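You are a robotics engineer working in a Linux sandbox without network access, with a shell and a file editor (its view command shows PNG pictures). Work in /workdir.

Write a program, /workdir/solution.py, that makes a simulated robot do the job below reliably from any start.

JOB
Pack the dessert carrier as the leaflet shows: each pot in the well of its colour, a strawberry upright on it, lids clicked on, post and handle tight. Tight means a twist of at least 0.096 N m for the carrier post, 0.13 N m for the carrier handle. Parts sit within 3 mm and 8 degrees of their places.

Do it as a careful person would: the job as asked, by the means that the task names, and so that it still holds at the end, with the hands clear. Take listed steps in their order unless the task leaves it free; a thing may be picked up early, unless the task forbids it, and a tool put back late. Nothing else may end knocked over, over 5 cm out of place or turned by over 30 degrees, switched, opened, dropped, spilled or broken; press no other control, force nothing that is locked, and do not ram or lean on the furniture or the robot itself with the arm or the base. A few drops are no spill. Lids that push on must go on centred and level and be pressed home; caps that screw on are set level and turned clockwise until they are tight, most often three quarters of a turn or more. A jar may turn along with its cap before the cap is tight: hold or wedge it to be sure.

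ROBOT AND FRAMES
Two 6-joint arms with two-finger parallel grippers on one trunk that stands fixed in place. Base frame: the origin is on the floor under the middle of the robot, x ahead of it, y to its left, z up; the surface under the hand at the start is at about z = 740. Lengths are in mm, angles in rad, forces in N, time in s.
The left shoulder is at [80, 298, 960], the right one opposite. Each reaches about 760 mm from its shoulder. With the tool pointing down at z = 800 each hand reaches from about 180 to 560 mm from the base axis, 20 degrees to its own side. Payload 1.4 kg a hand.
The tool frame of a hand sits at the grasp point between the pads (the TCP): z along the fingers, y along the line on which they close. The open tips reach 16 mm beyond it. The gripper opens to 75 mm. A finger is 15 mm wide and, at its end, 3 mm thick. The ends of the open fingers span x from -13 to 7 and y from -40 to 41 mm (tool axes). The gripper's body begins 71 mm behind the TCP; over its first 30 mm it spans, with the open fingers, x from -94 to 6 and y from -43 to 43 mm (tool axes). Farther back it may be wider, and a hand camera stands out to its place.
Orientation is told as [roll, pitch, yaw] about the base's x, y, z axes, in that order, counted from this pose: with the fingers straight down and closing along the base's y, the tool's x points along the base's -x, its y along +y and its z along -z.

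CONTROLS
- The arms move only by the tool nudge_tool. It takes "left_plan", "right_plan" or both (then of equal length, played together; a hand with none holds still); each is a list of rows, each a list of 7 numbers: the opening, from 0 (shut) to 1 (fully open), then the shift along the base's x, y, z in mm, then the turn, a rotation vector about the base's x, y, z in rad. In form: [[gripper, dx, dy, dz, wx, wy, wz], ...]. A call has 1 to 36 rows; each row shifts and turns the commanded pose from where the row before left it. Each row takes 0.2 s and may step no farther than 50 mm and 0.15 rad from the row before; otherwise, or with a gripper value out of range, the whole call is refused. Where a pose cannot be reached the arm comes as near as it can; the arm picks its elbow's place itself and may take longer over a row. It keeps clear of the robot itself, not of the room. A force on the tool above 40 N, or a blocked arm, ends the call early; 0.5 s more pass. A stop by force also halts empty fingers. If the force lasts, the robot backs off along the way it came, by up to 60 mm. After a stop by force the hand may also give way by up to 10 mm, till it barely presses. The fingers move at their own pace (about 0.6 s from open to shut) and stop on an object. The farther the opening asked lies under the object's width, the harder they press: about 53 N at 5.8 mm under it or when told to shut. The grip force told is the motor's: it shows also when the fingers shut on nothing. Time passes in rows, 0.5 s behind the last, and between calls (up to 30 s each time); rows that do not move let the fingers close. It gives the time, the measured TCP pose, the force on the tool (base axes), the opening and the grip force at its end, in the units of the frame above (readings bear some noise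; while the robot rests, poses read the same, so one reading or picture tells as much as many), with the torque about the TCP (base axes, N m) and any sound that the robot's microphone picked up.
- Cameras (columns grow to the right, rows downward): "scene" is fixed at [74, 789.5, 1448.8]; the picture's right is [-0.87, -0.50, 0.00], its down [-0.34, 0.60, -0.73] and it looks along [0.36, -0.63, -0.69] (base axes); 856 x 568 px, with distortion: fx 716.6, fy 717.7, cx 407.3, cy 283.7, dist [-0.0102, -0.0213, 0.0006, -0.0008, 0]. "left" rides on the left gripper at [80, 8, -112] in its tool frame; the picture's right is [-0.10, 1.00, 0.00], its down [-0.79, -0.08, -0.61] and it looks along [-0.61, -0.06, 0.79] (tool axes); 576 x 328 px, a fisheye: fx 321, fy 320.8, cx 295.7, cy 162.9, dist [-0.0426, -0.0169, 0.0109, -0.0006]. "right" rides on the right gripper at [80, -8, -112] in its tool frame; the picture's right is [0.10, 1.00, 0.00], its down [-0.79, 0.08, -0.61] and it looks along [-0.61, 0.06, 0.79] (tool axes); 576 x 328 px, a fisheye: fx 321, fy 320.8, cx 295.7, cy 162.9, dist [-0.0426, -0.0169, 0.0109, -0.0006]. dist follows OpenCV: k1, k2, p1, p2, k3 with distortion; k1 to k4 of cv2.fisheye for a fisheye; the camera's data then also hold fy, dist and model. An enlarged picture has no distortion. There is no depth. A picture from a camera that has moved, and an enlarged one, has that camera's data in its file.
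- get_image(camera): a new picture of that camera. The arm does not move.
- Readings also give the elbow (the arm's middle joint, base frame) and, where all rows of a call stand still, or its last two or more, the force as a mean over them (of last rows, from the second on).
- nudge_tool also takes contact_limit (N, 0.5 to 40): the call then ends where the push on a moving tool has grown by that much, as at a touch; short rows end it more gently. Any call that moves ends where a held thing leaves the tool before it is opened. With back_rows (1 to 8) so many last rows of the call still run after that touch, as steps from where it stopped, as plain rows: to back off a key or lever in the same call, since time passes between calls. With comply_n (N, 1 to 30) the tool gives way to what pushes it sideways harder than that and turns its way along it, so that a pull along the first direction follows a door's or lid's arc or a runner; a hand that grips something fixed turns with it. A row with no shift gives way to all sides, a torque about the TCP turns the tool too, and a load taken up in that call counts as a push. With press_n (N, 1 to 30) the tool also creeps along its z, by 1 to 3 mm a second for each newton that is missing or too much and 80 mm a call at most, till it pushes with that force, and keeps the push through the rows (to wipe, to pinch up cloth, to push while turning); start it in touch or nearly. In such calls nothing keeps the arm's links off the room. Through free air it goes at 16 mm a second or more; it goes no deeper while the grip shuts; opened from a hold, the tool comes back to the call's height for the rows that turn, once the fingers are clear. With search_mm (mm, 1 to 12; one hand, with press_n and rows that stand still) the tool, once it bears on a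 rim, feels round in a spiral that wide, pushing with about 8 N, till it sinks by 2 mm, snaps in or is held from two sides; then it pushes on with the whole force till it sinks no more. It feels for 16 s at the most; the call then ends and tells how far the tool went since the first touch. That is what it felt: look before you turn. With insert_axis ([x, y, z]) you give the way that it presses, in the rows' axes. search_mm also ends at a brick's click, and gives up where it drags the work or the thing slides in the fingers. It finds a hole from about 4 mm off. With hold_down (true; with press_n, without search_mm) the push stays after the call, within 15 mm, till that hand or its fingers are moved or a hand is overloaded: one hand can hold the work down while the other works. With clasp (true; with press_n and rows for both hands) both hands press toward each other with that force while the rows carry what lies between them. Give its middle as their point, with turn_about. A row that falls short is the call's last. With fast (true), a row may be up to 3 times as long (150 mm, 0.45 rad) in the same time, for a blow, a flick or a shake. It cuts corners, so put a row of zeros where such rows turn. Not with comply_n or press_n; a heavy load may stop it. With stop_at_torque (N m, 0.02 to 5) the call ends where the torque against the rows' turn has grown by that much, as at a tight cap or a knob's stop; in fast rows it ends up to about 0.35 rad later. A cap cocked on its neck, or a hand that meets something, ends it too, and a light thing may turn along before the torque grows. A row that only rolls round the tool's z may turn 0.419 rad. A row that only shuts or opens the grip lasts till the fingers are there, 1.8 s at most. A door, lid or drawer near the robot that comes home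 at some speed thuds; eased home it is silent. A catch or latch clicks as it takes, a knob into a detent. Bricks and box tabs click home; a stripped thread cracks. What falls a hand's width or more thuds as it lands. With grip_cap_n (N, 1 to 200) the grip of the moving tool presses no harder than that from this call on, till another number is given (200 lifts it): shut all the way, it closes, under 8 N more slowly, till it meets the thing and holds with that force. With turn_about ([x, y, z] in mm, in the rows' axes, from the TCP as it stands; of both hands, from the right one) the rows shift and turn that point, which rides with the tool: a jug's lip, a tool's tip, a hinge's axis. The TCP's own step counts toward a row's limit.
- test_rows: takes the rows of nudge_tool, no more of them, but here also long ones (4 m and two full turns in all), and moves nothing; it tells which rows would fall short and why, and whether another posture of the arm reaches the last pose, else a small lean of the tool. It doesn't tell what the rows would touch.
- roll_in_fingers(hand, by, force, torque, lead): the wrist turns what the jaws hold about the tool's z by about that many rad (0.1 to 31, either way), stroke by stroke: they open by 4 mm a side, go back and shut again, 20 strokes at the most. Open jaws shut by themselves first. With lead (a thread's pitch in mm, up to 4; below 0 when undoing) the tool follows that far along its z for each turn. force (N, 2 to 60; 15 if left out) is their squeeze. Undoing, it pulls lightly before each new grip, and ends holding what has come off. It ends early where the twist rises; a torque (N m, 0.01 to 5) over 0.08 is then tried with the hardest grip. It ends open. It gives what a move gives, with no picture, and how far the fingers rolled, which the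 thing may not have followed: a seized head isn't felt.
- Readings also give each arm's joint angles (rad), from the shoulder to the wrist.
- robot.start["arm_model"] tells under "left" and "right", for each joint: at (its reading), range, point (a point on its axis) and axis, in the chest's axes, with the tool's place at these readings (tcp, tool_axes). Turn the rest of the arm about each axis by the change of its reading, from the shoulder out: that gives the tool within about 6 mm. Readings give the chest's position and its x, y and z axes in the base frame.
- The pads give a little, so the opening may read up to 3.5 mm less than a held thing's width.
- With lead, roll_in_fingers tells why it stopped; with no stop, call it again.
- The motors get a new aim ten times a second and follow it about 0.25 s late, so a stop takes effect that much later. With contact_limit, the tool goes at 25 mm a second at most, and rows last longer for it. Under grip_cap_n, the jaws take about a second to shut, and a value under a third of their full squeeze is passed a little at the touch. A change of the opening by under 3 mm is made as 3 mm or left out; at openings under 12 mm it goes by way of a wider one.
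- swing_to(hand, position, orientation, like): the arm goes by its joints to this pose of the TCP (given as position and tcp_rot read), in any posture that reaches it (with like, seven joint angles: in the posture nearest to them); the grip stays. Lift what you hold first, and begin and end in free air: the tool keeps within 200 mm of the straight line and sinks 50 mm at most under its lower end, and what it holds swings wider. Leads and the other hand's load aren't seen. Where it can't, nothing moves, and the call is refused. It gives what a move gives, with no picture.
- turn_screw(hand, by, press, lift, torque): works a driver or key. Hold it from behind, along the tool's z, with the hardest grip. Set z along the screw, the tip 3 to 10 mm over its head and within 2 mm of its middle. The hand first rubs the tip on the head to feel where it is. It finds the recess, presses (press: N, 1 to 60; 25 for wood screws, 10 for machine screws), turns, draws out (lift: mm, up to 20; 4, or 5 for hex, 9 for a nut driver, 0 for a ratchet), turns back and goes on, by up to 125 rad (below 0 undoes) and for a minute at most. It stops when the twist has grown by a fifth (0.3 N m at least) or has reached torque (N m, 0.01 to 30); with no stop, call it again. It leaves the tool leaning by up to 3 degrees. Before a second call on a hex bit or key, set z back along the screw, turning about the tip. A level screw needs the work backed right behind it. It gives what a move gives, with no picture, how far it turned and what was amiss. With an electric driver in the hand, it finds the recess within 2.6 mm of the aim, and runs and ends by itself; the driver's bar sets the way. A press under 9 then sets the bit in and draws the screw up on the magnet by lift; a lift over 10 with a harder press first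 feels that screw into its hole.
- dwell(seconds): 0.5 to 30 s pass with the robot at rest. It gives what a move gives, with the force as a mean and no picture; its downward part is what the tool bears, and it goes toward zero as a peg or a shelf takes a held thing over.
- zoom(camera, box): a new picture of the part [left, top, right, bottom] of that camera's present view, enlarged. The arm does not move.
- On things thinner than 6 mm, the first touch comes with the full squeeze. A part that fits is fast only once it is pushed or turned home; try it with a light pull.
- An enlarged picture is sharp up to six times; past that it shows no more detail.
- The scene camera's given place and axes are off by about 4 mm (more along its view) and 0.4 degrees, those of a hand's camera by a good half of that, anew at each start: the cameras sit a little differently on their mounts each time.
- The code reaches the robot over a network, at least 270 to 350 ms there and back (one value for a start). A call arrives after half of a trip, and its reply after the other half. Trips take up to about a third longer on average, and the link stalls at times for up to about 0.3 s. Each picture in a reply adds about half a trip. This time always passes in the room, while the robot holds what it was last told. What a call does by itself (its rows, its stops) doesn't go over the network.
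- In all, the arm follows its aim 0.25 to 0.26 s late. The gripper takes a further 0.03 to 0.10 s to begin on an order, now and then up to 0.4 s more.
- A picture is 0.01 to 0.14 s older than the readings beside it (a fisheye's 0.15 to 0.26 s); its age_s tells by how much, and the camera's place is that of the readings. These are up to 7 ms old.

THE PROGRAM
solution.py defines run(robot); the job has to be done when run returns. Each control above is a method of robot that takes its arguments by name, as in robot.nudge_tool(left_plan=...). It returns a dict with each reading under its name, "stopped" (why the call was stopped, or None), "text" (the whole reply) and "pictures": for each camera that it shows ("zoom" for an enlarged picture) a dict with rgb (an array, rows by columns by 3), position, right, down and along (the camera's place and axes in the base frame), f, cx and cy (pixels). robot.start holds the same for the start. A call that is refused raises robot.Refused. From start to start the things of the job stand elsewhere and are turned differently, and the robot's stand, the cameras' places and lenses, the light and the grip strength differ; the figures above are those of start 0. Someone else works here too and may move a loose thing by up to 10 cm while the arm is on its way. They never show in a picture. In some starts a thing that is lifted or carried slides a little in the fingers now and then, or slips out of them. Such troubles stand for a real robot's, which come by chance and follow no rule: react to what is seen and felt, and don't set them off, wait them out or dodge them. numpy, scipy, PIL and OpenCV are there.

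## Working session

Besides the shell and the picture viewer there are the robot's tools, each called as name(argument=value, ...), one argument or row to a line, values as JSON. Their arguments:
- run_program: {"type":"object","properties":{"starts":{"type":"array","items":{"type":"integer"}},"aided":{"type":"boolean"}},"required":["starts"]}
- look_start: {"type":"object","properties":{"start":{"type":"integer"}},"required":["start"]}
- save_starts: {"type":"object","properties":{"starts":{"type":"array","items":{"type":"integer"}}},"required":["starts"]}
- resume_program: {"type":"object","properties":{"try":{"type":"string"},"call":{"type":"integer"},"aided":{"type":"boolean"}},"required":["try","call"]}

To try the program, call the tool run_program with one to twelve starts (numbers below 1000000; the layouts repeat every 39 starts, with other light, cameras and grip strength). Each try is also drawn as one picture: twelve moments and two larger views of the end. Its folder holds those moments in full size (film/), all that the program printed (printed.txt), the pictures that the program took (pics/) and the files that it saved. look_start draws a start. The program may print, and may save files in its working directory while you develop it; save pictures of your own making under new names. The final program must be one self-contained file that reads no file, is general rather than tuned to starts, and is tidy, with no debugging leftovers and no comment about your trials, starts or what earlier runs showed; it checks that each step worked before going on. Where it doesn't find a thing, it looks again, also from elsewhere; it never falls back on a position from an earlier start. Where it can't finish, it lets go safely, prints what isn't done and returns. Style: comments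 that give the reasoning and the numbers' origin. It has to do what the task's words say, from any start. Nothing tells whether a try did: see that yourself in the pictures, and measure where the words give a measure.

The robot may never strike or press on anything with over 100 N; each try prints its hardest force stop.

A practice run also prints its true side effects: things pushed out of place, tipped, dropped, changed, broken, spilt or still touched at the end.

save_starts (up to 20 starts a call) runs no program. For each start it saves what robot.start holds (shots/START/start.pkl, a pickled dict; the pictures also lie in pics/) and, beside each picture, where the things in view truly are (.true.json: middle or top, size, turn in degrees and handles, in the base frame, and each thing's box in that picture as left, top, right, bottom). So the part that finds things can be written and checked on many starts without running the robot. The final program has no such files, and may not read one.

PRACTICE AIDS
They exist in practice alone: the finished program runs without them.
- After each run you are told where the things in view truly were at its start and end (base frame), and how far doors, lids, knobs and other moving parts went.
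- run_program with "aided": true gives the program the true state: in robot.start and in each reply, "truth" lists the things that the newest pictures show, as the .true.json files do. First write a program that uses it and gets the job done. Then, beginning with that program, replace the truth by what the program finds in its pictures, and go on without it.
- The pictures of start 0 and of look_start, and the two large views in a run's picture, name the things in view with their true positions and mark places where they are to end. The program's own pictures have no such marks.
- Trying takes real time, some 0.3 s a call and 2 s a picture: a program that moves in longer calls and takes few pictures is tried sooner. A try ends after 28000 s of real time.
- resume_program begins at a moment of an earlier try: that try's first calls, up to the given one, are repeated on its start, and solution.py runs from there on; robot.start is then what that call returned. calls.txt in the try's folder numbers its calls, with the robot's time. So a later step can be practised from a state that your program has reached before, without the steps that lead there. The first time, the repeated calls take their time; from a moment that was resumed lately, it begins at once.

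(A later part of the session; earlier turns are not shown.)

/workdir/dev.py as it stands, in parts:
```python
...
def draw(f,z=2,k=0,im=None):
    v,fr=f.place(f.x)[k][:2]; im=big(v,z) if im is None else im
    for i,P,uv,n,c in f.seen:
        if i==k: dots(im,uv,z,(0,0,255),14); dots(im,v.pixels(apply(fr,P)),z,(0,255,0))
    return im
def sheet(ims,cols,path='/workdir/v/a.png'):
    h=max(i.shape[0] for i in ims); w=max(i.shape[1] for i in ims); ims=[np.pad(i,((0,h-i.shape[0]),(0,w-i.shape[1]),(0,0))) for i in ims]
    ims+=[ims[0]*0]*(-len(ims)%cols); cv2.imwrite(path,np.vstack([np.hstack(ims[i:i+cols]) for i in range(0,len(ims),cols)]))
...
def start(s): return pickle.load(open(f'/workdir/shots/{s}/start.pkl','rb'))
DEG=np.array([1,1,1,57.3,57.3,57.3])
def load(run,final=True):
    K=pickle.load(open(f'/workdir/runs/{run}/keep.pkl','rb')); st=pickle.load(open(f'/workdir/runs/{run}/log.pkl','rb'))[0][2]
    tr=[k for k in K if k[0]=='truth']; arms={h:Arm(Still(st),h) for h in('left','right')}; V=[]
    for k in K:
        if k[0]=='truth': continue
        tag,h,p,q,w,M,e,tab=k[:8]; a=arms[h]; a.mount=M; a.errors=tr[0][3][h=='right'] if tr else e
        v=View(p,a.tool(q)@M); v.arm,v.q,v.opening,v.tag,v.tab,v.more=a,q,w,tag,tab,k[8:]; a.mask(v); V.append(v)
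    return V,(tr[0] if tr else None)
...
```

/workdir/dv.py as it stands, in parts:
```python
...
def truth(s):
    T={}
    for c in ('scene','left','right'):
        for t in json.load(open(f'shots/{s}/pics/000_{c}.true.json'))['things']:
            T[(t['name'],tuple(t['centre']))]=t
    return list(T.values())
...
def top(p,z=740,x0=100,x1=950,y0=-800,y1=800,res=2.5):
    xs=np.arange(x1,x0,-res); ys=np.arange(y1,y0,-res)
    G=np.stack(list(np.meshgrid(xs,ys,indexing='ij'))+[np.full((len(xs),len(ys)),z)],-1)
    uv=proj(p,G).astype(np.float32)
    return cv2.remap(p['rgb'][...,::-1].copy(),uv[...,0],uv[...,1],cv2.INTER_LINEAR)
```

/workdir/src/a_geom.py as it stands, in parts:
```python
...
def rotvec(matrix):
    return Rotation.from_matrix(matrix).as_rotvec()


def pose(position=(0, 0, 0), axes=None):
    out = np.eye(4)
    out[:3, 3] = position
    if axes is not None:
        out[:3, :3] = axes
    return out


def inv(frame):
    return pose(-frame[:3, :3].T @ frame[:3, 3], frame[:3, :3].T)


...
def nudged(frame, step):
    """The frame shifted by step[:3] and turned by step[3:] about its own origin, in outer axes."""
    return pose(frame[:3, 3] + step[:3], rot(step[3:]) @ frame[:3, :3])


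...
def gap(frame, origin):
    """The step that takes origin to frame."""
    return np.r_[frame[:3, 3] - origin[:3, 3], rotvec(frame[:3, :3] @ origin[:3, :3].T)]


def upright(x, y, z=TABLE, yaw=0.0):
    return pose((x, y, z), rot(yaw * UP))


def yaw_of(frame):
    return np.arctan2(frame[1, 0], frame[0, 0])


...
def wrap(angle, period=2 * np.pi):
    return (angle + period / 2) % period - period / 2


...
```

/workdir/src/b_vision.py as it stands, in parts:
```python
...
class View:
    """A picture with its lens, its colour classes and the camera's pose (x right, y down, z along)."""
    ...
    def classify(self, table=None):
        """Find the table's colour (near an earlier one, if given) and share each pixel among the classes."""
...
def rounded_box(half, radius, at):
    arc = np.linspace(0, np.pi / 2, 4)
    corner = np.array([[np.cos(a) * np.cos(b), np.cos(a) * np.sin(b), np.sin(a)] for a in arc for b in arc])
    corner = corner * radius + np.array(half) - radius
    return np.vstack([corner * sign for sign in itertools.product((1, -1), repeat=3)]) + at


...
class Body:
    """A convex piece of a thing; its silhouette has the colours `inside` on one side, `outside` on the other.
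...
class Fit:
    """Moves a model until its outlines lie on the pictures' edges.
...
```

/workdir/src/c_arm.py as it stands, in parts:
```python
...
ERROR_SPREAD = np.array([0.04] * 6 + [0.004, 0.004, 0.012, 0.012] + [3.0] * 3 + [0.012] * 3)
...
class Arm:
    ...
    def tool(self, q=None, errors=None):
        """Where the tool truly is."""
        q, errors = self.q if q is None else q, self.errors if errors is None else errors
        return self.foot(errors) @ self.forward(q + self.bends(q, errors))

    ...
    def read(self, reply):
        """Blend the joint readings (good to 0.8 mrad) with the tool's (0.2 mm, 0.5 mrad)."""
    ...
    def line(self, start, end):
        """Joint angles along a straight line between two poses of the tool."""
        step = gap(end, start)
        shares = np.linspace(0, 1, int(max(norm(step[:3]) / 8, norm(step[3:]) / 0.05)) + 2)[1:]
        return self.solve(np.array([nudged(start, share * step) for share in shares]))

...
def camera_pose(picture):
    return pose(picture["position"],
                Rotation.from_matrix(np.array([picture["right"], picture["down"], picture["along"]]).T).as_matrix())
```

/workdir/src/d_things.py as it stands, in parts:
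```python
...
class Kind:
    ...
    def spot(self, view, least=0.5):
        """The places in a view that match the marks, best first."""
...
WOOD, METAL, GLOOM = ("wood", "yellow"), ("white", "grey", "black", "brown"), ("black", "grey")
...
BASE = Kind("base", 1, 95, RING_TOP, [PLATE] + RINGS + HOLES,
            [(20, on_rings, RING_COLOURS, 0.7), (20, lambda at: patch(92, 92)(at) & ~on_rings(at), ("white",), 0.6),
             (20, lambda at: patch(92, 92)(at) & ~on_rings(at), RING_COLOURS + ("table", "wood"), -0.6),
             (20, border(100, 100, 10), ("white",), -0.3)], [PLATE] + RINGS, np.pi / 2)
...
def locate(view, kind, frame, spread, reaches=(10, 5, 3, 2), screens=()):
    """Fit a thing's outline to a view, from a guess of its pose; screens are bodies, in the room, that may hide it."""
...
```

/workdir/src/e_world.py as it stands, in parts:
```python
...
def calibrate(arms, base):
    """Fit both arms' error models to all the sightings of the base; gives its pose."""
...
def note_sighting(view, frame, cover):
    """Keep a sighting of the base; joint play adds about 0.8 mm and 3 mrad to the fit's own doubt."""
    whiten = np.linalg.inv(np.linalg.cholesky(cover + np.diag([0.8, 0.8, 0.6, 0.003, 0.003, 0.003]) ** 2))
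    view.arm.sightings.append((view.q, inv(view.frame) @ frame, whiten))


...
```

View /workdir/v/a.png

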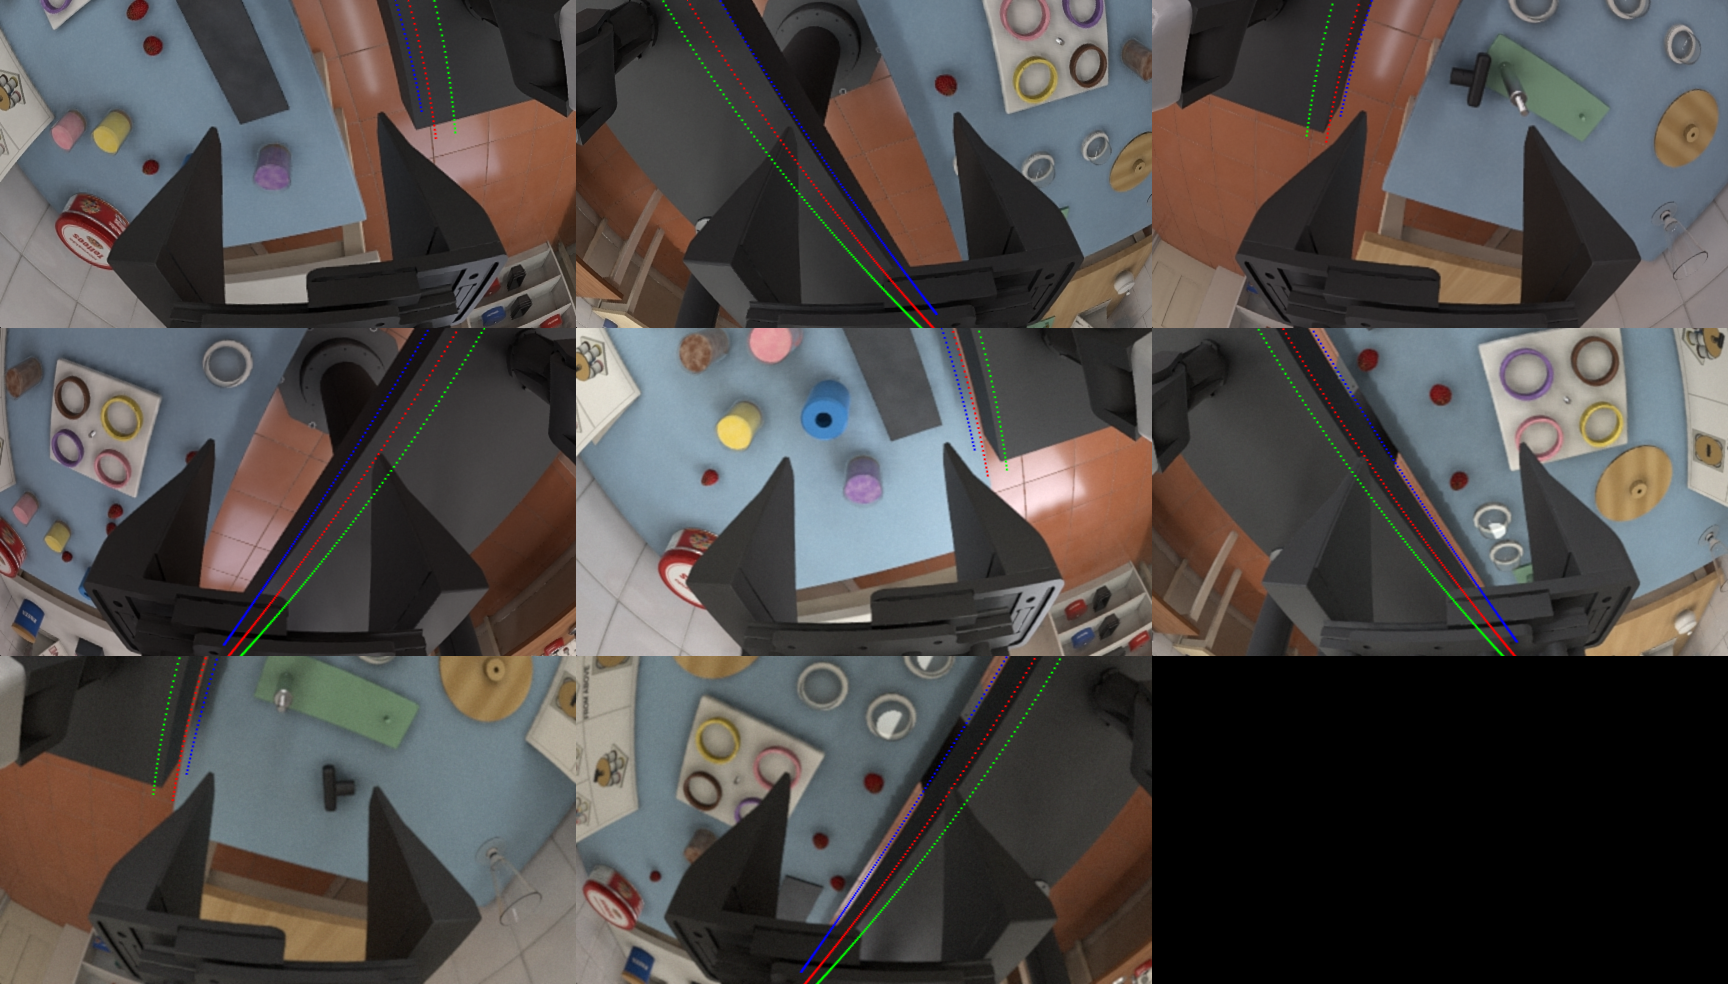

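```bash
cd /workdir && cat > t_pl2.py <<'E'
exec(open('dev.py').read()); import dv; say=lambda*a:0
ALL=[]
for r,s in(('014_start0',0),('014_start19',19)):
    V,_=load(r); t=[t for t in dv.truth(s) if t['name']=='carrier base'][0]
    arms=[[v.arm for v in V if v.arm.name==n][0] for n in('left','right')]
    for v in V: v.classify(v.tab)
    sp=[(*f,v) for v in V for f in BASE.spot(v,.6)[:1]]; base=max(sp,key=lambda o:o[0])[1]
    for _,g,v in sp:
        g=upright(*g[:2,3],yaw=yaw_of(base)+wrap(yaw_of(g)-yaw_of(base),np.pi/2)); f=locate(v,BASE,g,[20]*3+[.15]*3,(12,8,5,3,2))
        if f.support>.5 and f.count>100: note_sighting(v,f.frame,f.cover)
    base=calibrate(arms,base); T=upright(*t['centre'][:2],yaw=yaw_of(base)+wrap(np.radians(t['yaw'])-yaw_of(base),np.pi/2)); print('gauge',gap(base,T)*DEG,[len(a.sightings) for a in arms])
    for a in arms:
        q,ic,w=[np.array(c) for c in zip(*a.sightings)]
        def res(x):
            seen=a.tool(q,x*ERROR_SPREAD)@a.mount@ic; m=np.c_[(seen-T)[:,:3,3],rotvec(seen[:,:3,:3]@T[:3,:3].T)]
            return np.r_[x,np.einsum('nij,nj->ni',w,m).ravel()]
        o=least_squares(res,a.errors/ERROR_SPREAD,loss='soft_l1',f_scale=2); print(a.name,a.errors[:6]*1e3,'->',(o.x*ERROR_SPREAD)[:6]*1e3,(o.x*ERROR_SPREAD)[6:10]*1e3,(o.x*ERROR_SPREAD)[10:13],(o.x*ERROR_SPREAD)[13:]*1e3,o.cost); a.errors=o.x*ERROR_SPREAD
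    for v in V:
        if 'plate' in v.tag: v.frame=v.arm.tool(v.q)@v.arm.mount; ALL.append(v)
ims=[]
for v in ALL:
    B=Body(rounded_box((100,418,25),1,(60,0,865)),GLOOM,('table','floor','wood','white','pink','brown'),400)
    f=Fit(lambda x:[(v,inv(v.frame)@nudged(pose(),x),[B],[])],np.zeros(6),[20,20,1e-3,1e-6,1e-6,1e-6],(20,12,6,3,2))
    print(v.arm.name,v.frame[:3,3],round(f.support,2),f.count,f.x[:2],np.sqrt(np.diag(f.cover))[:2]); ims.append(draw(f,1))
sheet(ims[:8]+ims[8:9],3)
E
python3 t_pl2.py
```

```text
gauge [14.58 -9.03  0.    0.    0.   -1.22] [10, 8]
left [ 26.16  -8.45  -0.13 -70.68  32.09 -34.62] -> [  7.75 -14.03   1.91 -70.76  32.15 -34.02] [  1.4   -0.97  -3.02 -10.36] [-19.06  -0.68   0.24] [ -5.61 -10.56  -0.7 ] 33.157128665853556
right [-39.61  11.1   -6.62  -7.59 -47.98  -7.16] -> [-18.19   4.92  -4.1   -7.57 -47.81  -6.15] [  1.01   1.81  -0.03 -18.47] [-4.94  0.03  0.77] [ -5.87 -25.39  -1.62] 16.250249029159317
gauge [-14.8    4.2    0.     0.     0.    -0.28] [10, 8]
left [  5.55  -1.34   0.28  59.08  39.75 -66.59] -> [  0.8    6.54  -2.9   58.68  40.15 -66.89] [ 0.16  2.51  7.51 -2.96] [12.41 -5.88  0.63] [  2.11 -13.34  -0.07] 31.15729308758069
right [  3.43  17.26  -6.21  52.02  -9.07 -12.52] -> [  4.35  22.85  -5.88  50.23  -9.2  -14.27] [-0.01  2.48  7.6  -8.74] [14.31 -4.24  1.89] [  0.81 -22.65   0.39] 25.30911025374834
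left [ 208.1   231.   1126.33] 0.82 132 [ 7.45 -6.2 ] [0.26 0.24]
left [ 227.71  387.65 1118.2 ] 0.39 46 [-8.6  -0.04] [ 0.93 20.  ]
left [ 294.41  245.78 1123.04] 0.43 48 [17.6  0. ] [ 0.47 20.  ]
left [ 353.86  240.96 1091.43] 0.36 58 [15.27 -0.  ] [ 0.77 20.  ]
right [ 213.53 -222.73 1128.98] 0.68 113 [2.91 9.86] [0.28 0.27]
right [ 229.73 -372.7  1129.79] 0.27 25 [-9.5 -0. ] [ 0.87 20.  ]
right [ 289.47 -225.86 1128.06] 0.48 50 [17.32 -0.  ] [ 0.33 20.  ]
right [ 335.07 -227.68 1101.18] 0.35 50 [ 6.77 -0.  ] [ 1.22 20.  ]
left [ 231.32  220.06 1135.44] 0.63 98 [ 8.36 -8.97] [0.32 0.35]
left [ 248.75  378.92 1135.23] 0.4 51 [-6.34 -0.  ] [ 0.64 20.  ]
left [ 317.22  230.35 1134.99] 0.25 29 [3.3 0. ] [ 0.71 20.  ]
left [ 364.65  232.54 1106.12] 0.32 48 [12.7 -0. ] [ 0.86 20.  ]
right [ 237.63 -229.35 1130.11] 0.75 120 [13.51  3.43] [0.3  0.26]
right [ 249.46 -384.83 1129.9 ] 0.3 34 [-4.85  0.  ] [ 1.07 20.  ]
right [ 313.23 -236.36 1129.54] 0.41 46 [22.54  0.  ] [ 0.42 20.  ]
right [ 358.93 -241.97 1101.76] 0.34 53 [12.31  0.  ] [ 1.01 20.  ]
```

View /workdir/v/a.png

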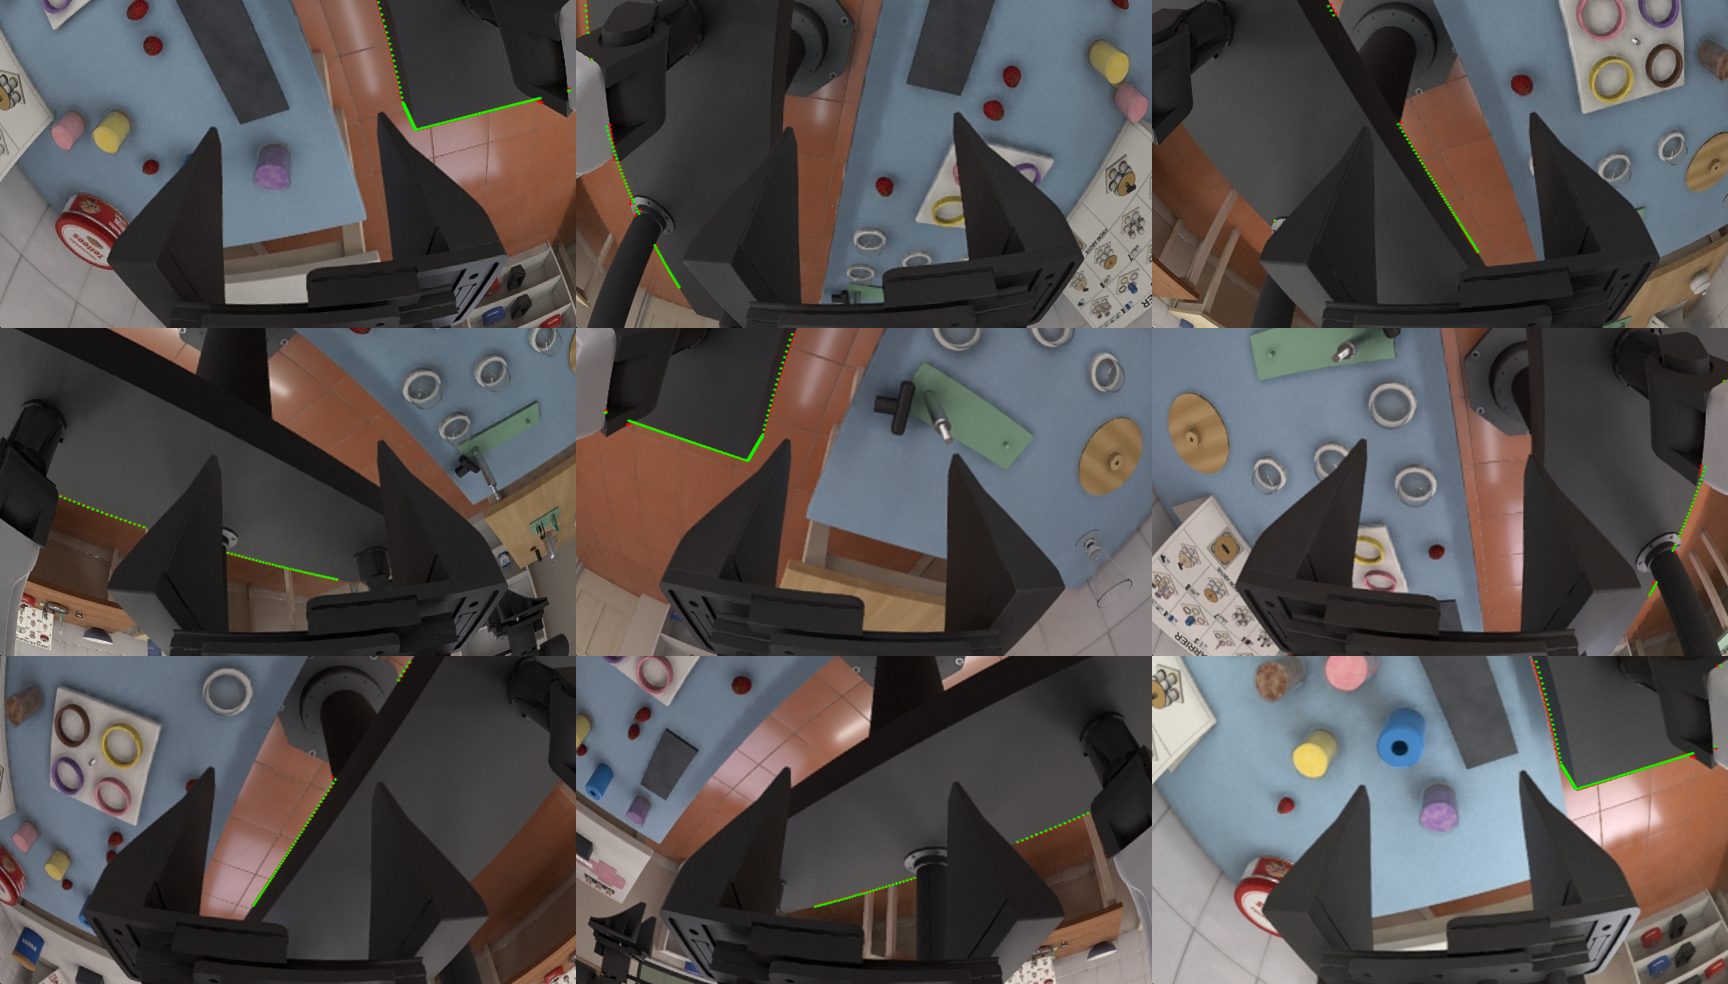

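```bash
cd /workdir && cat >> t_pl2.py <<'E'
S=[]
for s in range(0,39,3):
    p=start(s)['pictures']['scene']; S.append(View(p,camera_pose(p)).classify())
print(np.array([v.frame[:3,3] for v in S]))
views=[v for k,v in enumerate(ALL) if k%4 in(0,2)]+S
g=np.array([170,405,860,810.,-100])
for it in range(3):
    B=Body(np.array([(x,y,z) for x in(g[0],g[4]) for y in(g[1],-g[1]) for z in g[2:4]]),GLOOM,('table','floor','wood','white','pink','brown'),300)
    def place(x):
        A=np.eye(4); A[0,0]=1+(x[0]-x[4])/(g[0]-g[4]); A[0,3]=g[0]+x[0]-A[0,0]*g[0]; A[1,1]=1+x[1]/g[1]; A[2,2]=1+(x[2]-x[3])/(g[2]-g[3]); A[2,3]=g[2]+x[2]-A[2,2]*g[2]
        return [(v,inv(nudged(v.frame,np.r_[x[5+3*k:8+3*k],0,0,0]))@A,[B],[]) for k,v in enumerate(views)]
    f=Fit(place,np.zeros(5+3*len(views)),[20,20,20,20,30]+[4,4,4]*len(views),(20,12,6,3,2) if it==0 else (8,5,3,2))
    g=g+f.x[:5]; print(g,f.support,f.count,np.sqrt(np.diag(f.cover))[:5])
print(f.x[5:].reshape(-1,3))
sheet([draw(f,1,k)[-328:,-576:] for k in(0,1,2,3,4,5,8,9,10)],3)
E
python3 t_pl2.py | tail -42
```

```text
left [ 364.65  232.54 1106.12] 0.32 48 [12.7 -0. ] [ 0.86 20.  ]
right [ 237.63 -229.35 1130.11] 0.75 120 [13.51  3.43] [0.3  0.26]
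right [ 249.46 -384.83 1129.9 ] 0.3 34 [-4.85  0.  ] [ 1.07 20.  ]
right [ 313.23 -236.36 1129.54] 0.41 46 [22.54  0.  ] [ 0.42 20.  ]
right [ 358.93 -241.97 1101.76] 0.34 53 [12.31  0.  ] [ 1.01 20.  ]
[[   74.    789.5  1448.8]
 [  -98.1  1208.2  2156.5]
 [   -8.   1164.5  1593. ]
 [   88.6  -933.9  1762.6]
 [ -122.5  1139.3  2147.2]
 [  353.9   302.7  1858.3]
 [  203.9  -651.   1556.4]
 [  -27.5   509.2  2153.8]
 [  194.7  -942.1  1535.2]
 [   16.1  -577.5  2004. ]
 [ -304.8  1047.2  2191.4]
 [  279.7  -629.4  1562. ]
 [  325.6 -1086.   1568.9]]
[163.45 432.16 859.63 797.26 -78.  ] 0.5302774427020507 2198 [0.93 0.78 1.4  1.91 0.98]
[162.97 431.84 858.96 795.24 -78.17] 0.5494661921708185 2316 [0.91 0.73 1.35 1.79 0.97]
[162.91 431.78 858.96 795.   -78.21] 0.5554250821982151 2365 [0.91 0.72 1.34 1.76 0.97]
[[  0.57  -1.86  -1.7 ]
 [  3.58   0.    -0.98]
 [  6.37  -0.91  -0.95]
 [  1.51   0.    -5.15]
 [  2.19   0.24  -0.85]
 [  0.34  -0.    -1.5 ]
 [ -2.68   4.35  -2.34]
 [  1.42  -0.     1.07]
 [  0.81   2.73  -0.86]
 [  1.01   0.02  -0.01]
 [  0.41  -7.57   4.79]
 [ -6.28   0.5    1.98]
 [ -0.88   4.14  -4.91]
 [-11.51  -1.63   9.66]
 [ -4.08  -0.03   0.43]
 [  1.13  -4.25  -0.92]
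 [ -2.66   3.33   3.96]
 [  2.62   2.15   1.36]
 [  6.     1.77  -1.09]
 [  2.64  -2.75  -3.45]
 [ -2.49  -4.98   1.48]]
```

View /workdir/v/a.png

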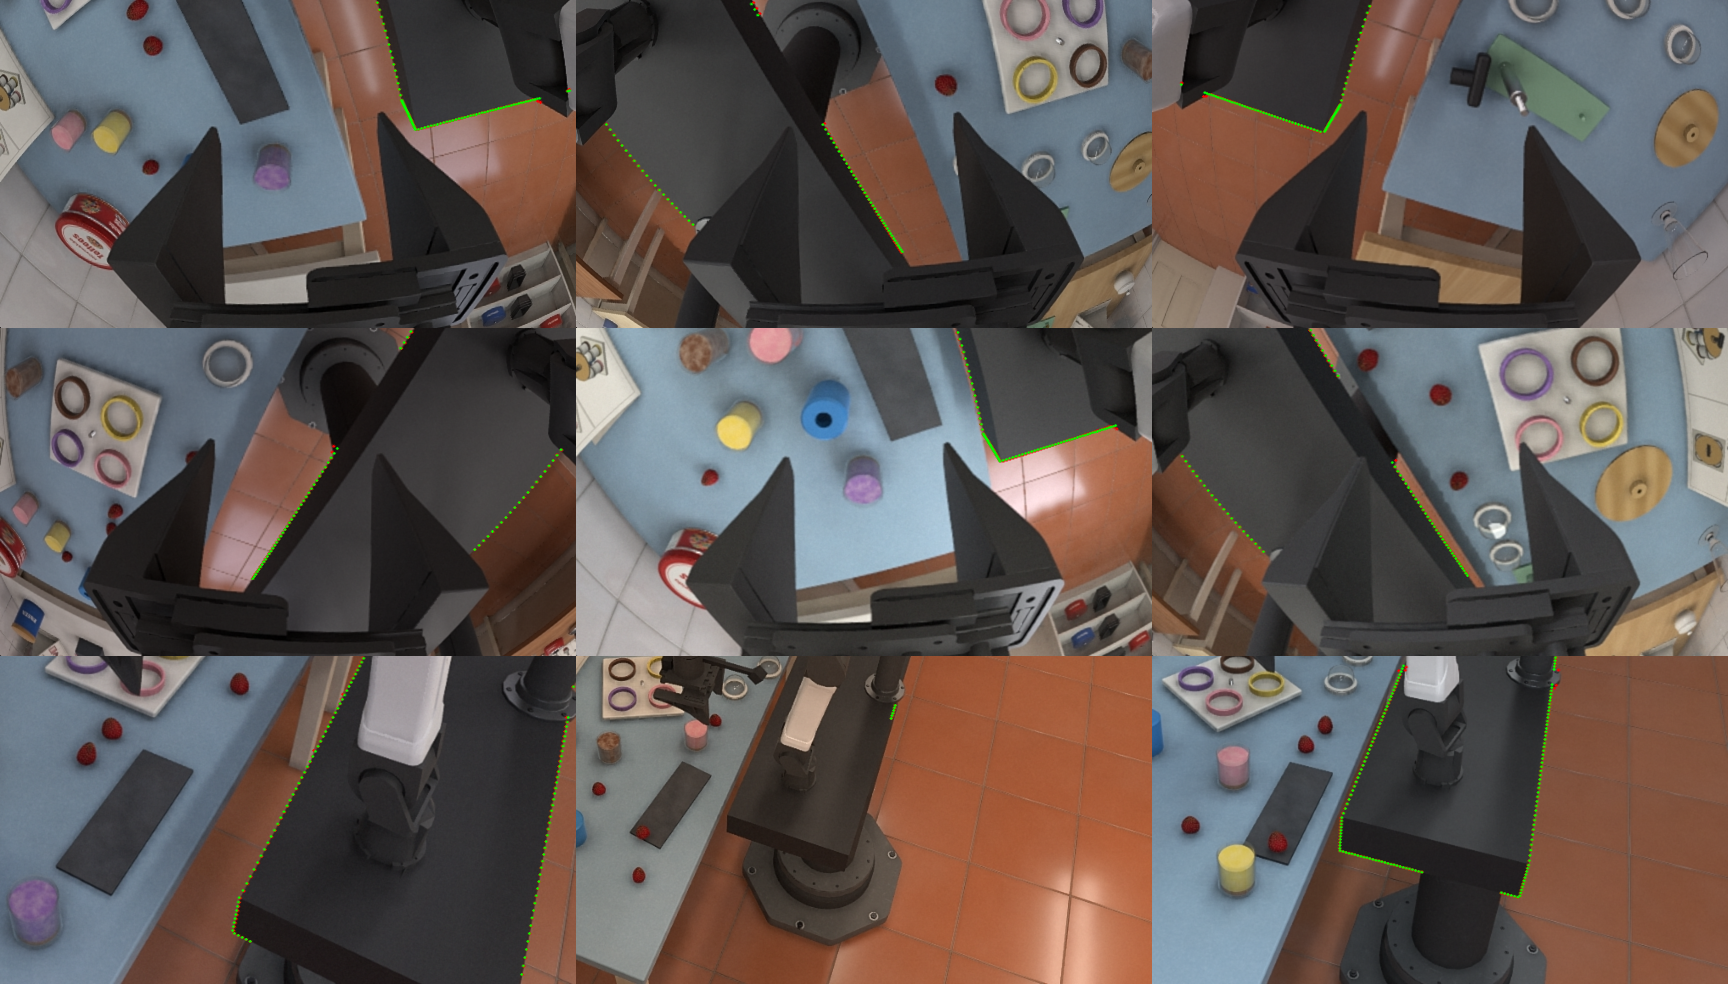

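```bash
cd /workdir && python3 - <<'E'
import dv,collections,numpy as np,cv2
c=collections.Counter(t['name'] for s in range(39) for t in dv.truth(s)); print(c)
ims=[]
for s in (0,4,5,12,15,17,19,28,32,35,1,23):
    im=dv.top(dv.start(s)['pictures']['scene'],x0=100,x1=1050,y0=-850,y1=850,res=3.2); cv2.putText(im,str(s),(5,25),0,.9,(0,0,255),2)
    for x in range(200,1050,200): cv2.line(im,(0,int((1050-x)/3.2)),(12,int((1050-x)/3.2)),(0,0,0),2)
    ims.append(im)
cv2.imwrite('v/a.png',np.vstack([np.hstack(ims[i:i+3]) for i in range(0,12,3)]))
E
```

```text
Counter({'small strawberry': 156, 'dome lid': 156, 'carrier base': 39, 'strawberry fluff pot': 39, 'lemon fluff pot': 39, 'chocolate fluff pot': 39, 'blueberry fluff pot': 39, 'cool pack': 39, 'keeper disc': 39, 'carrier post': 39})
```

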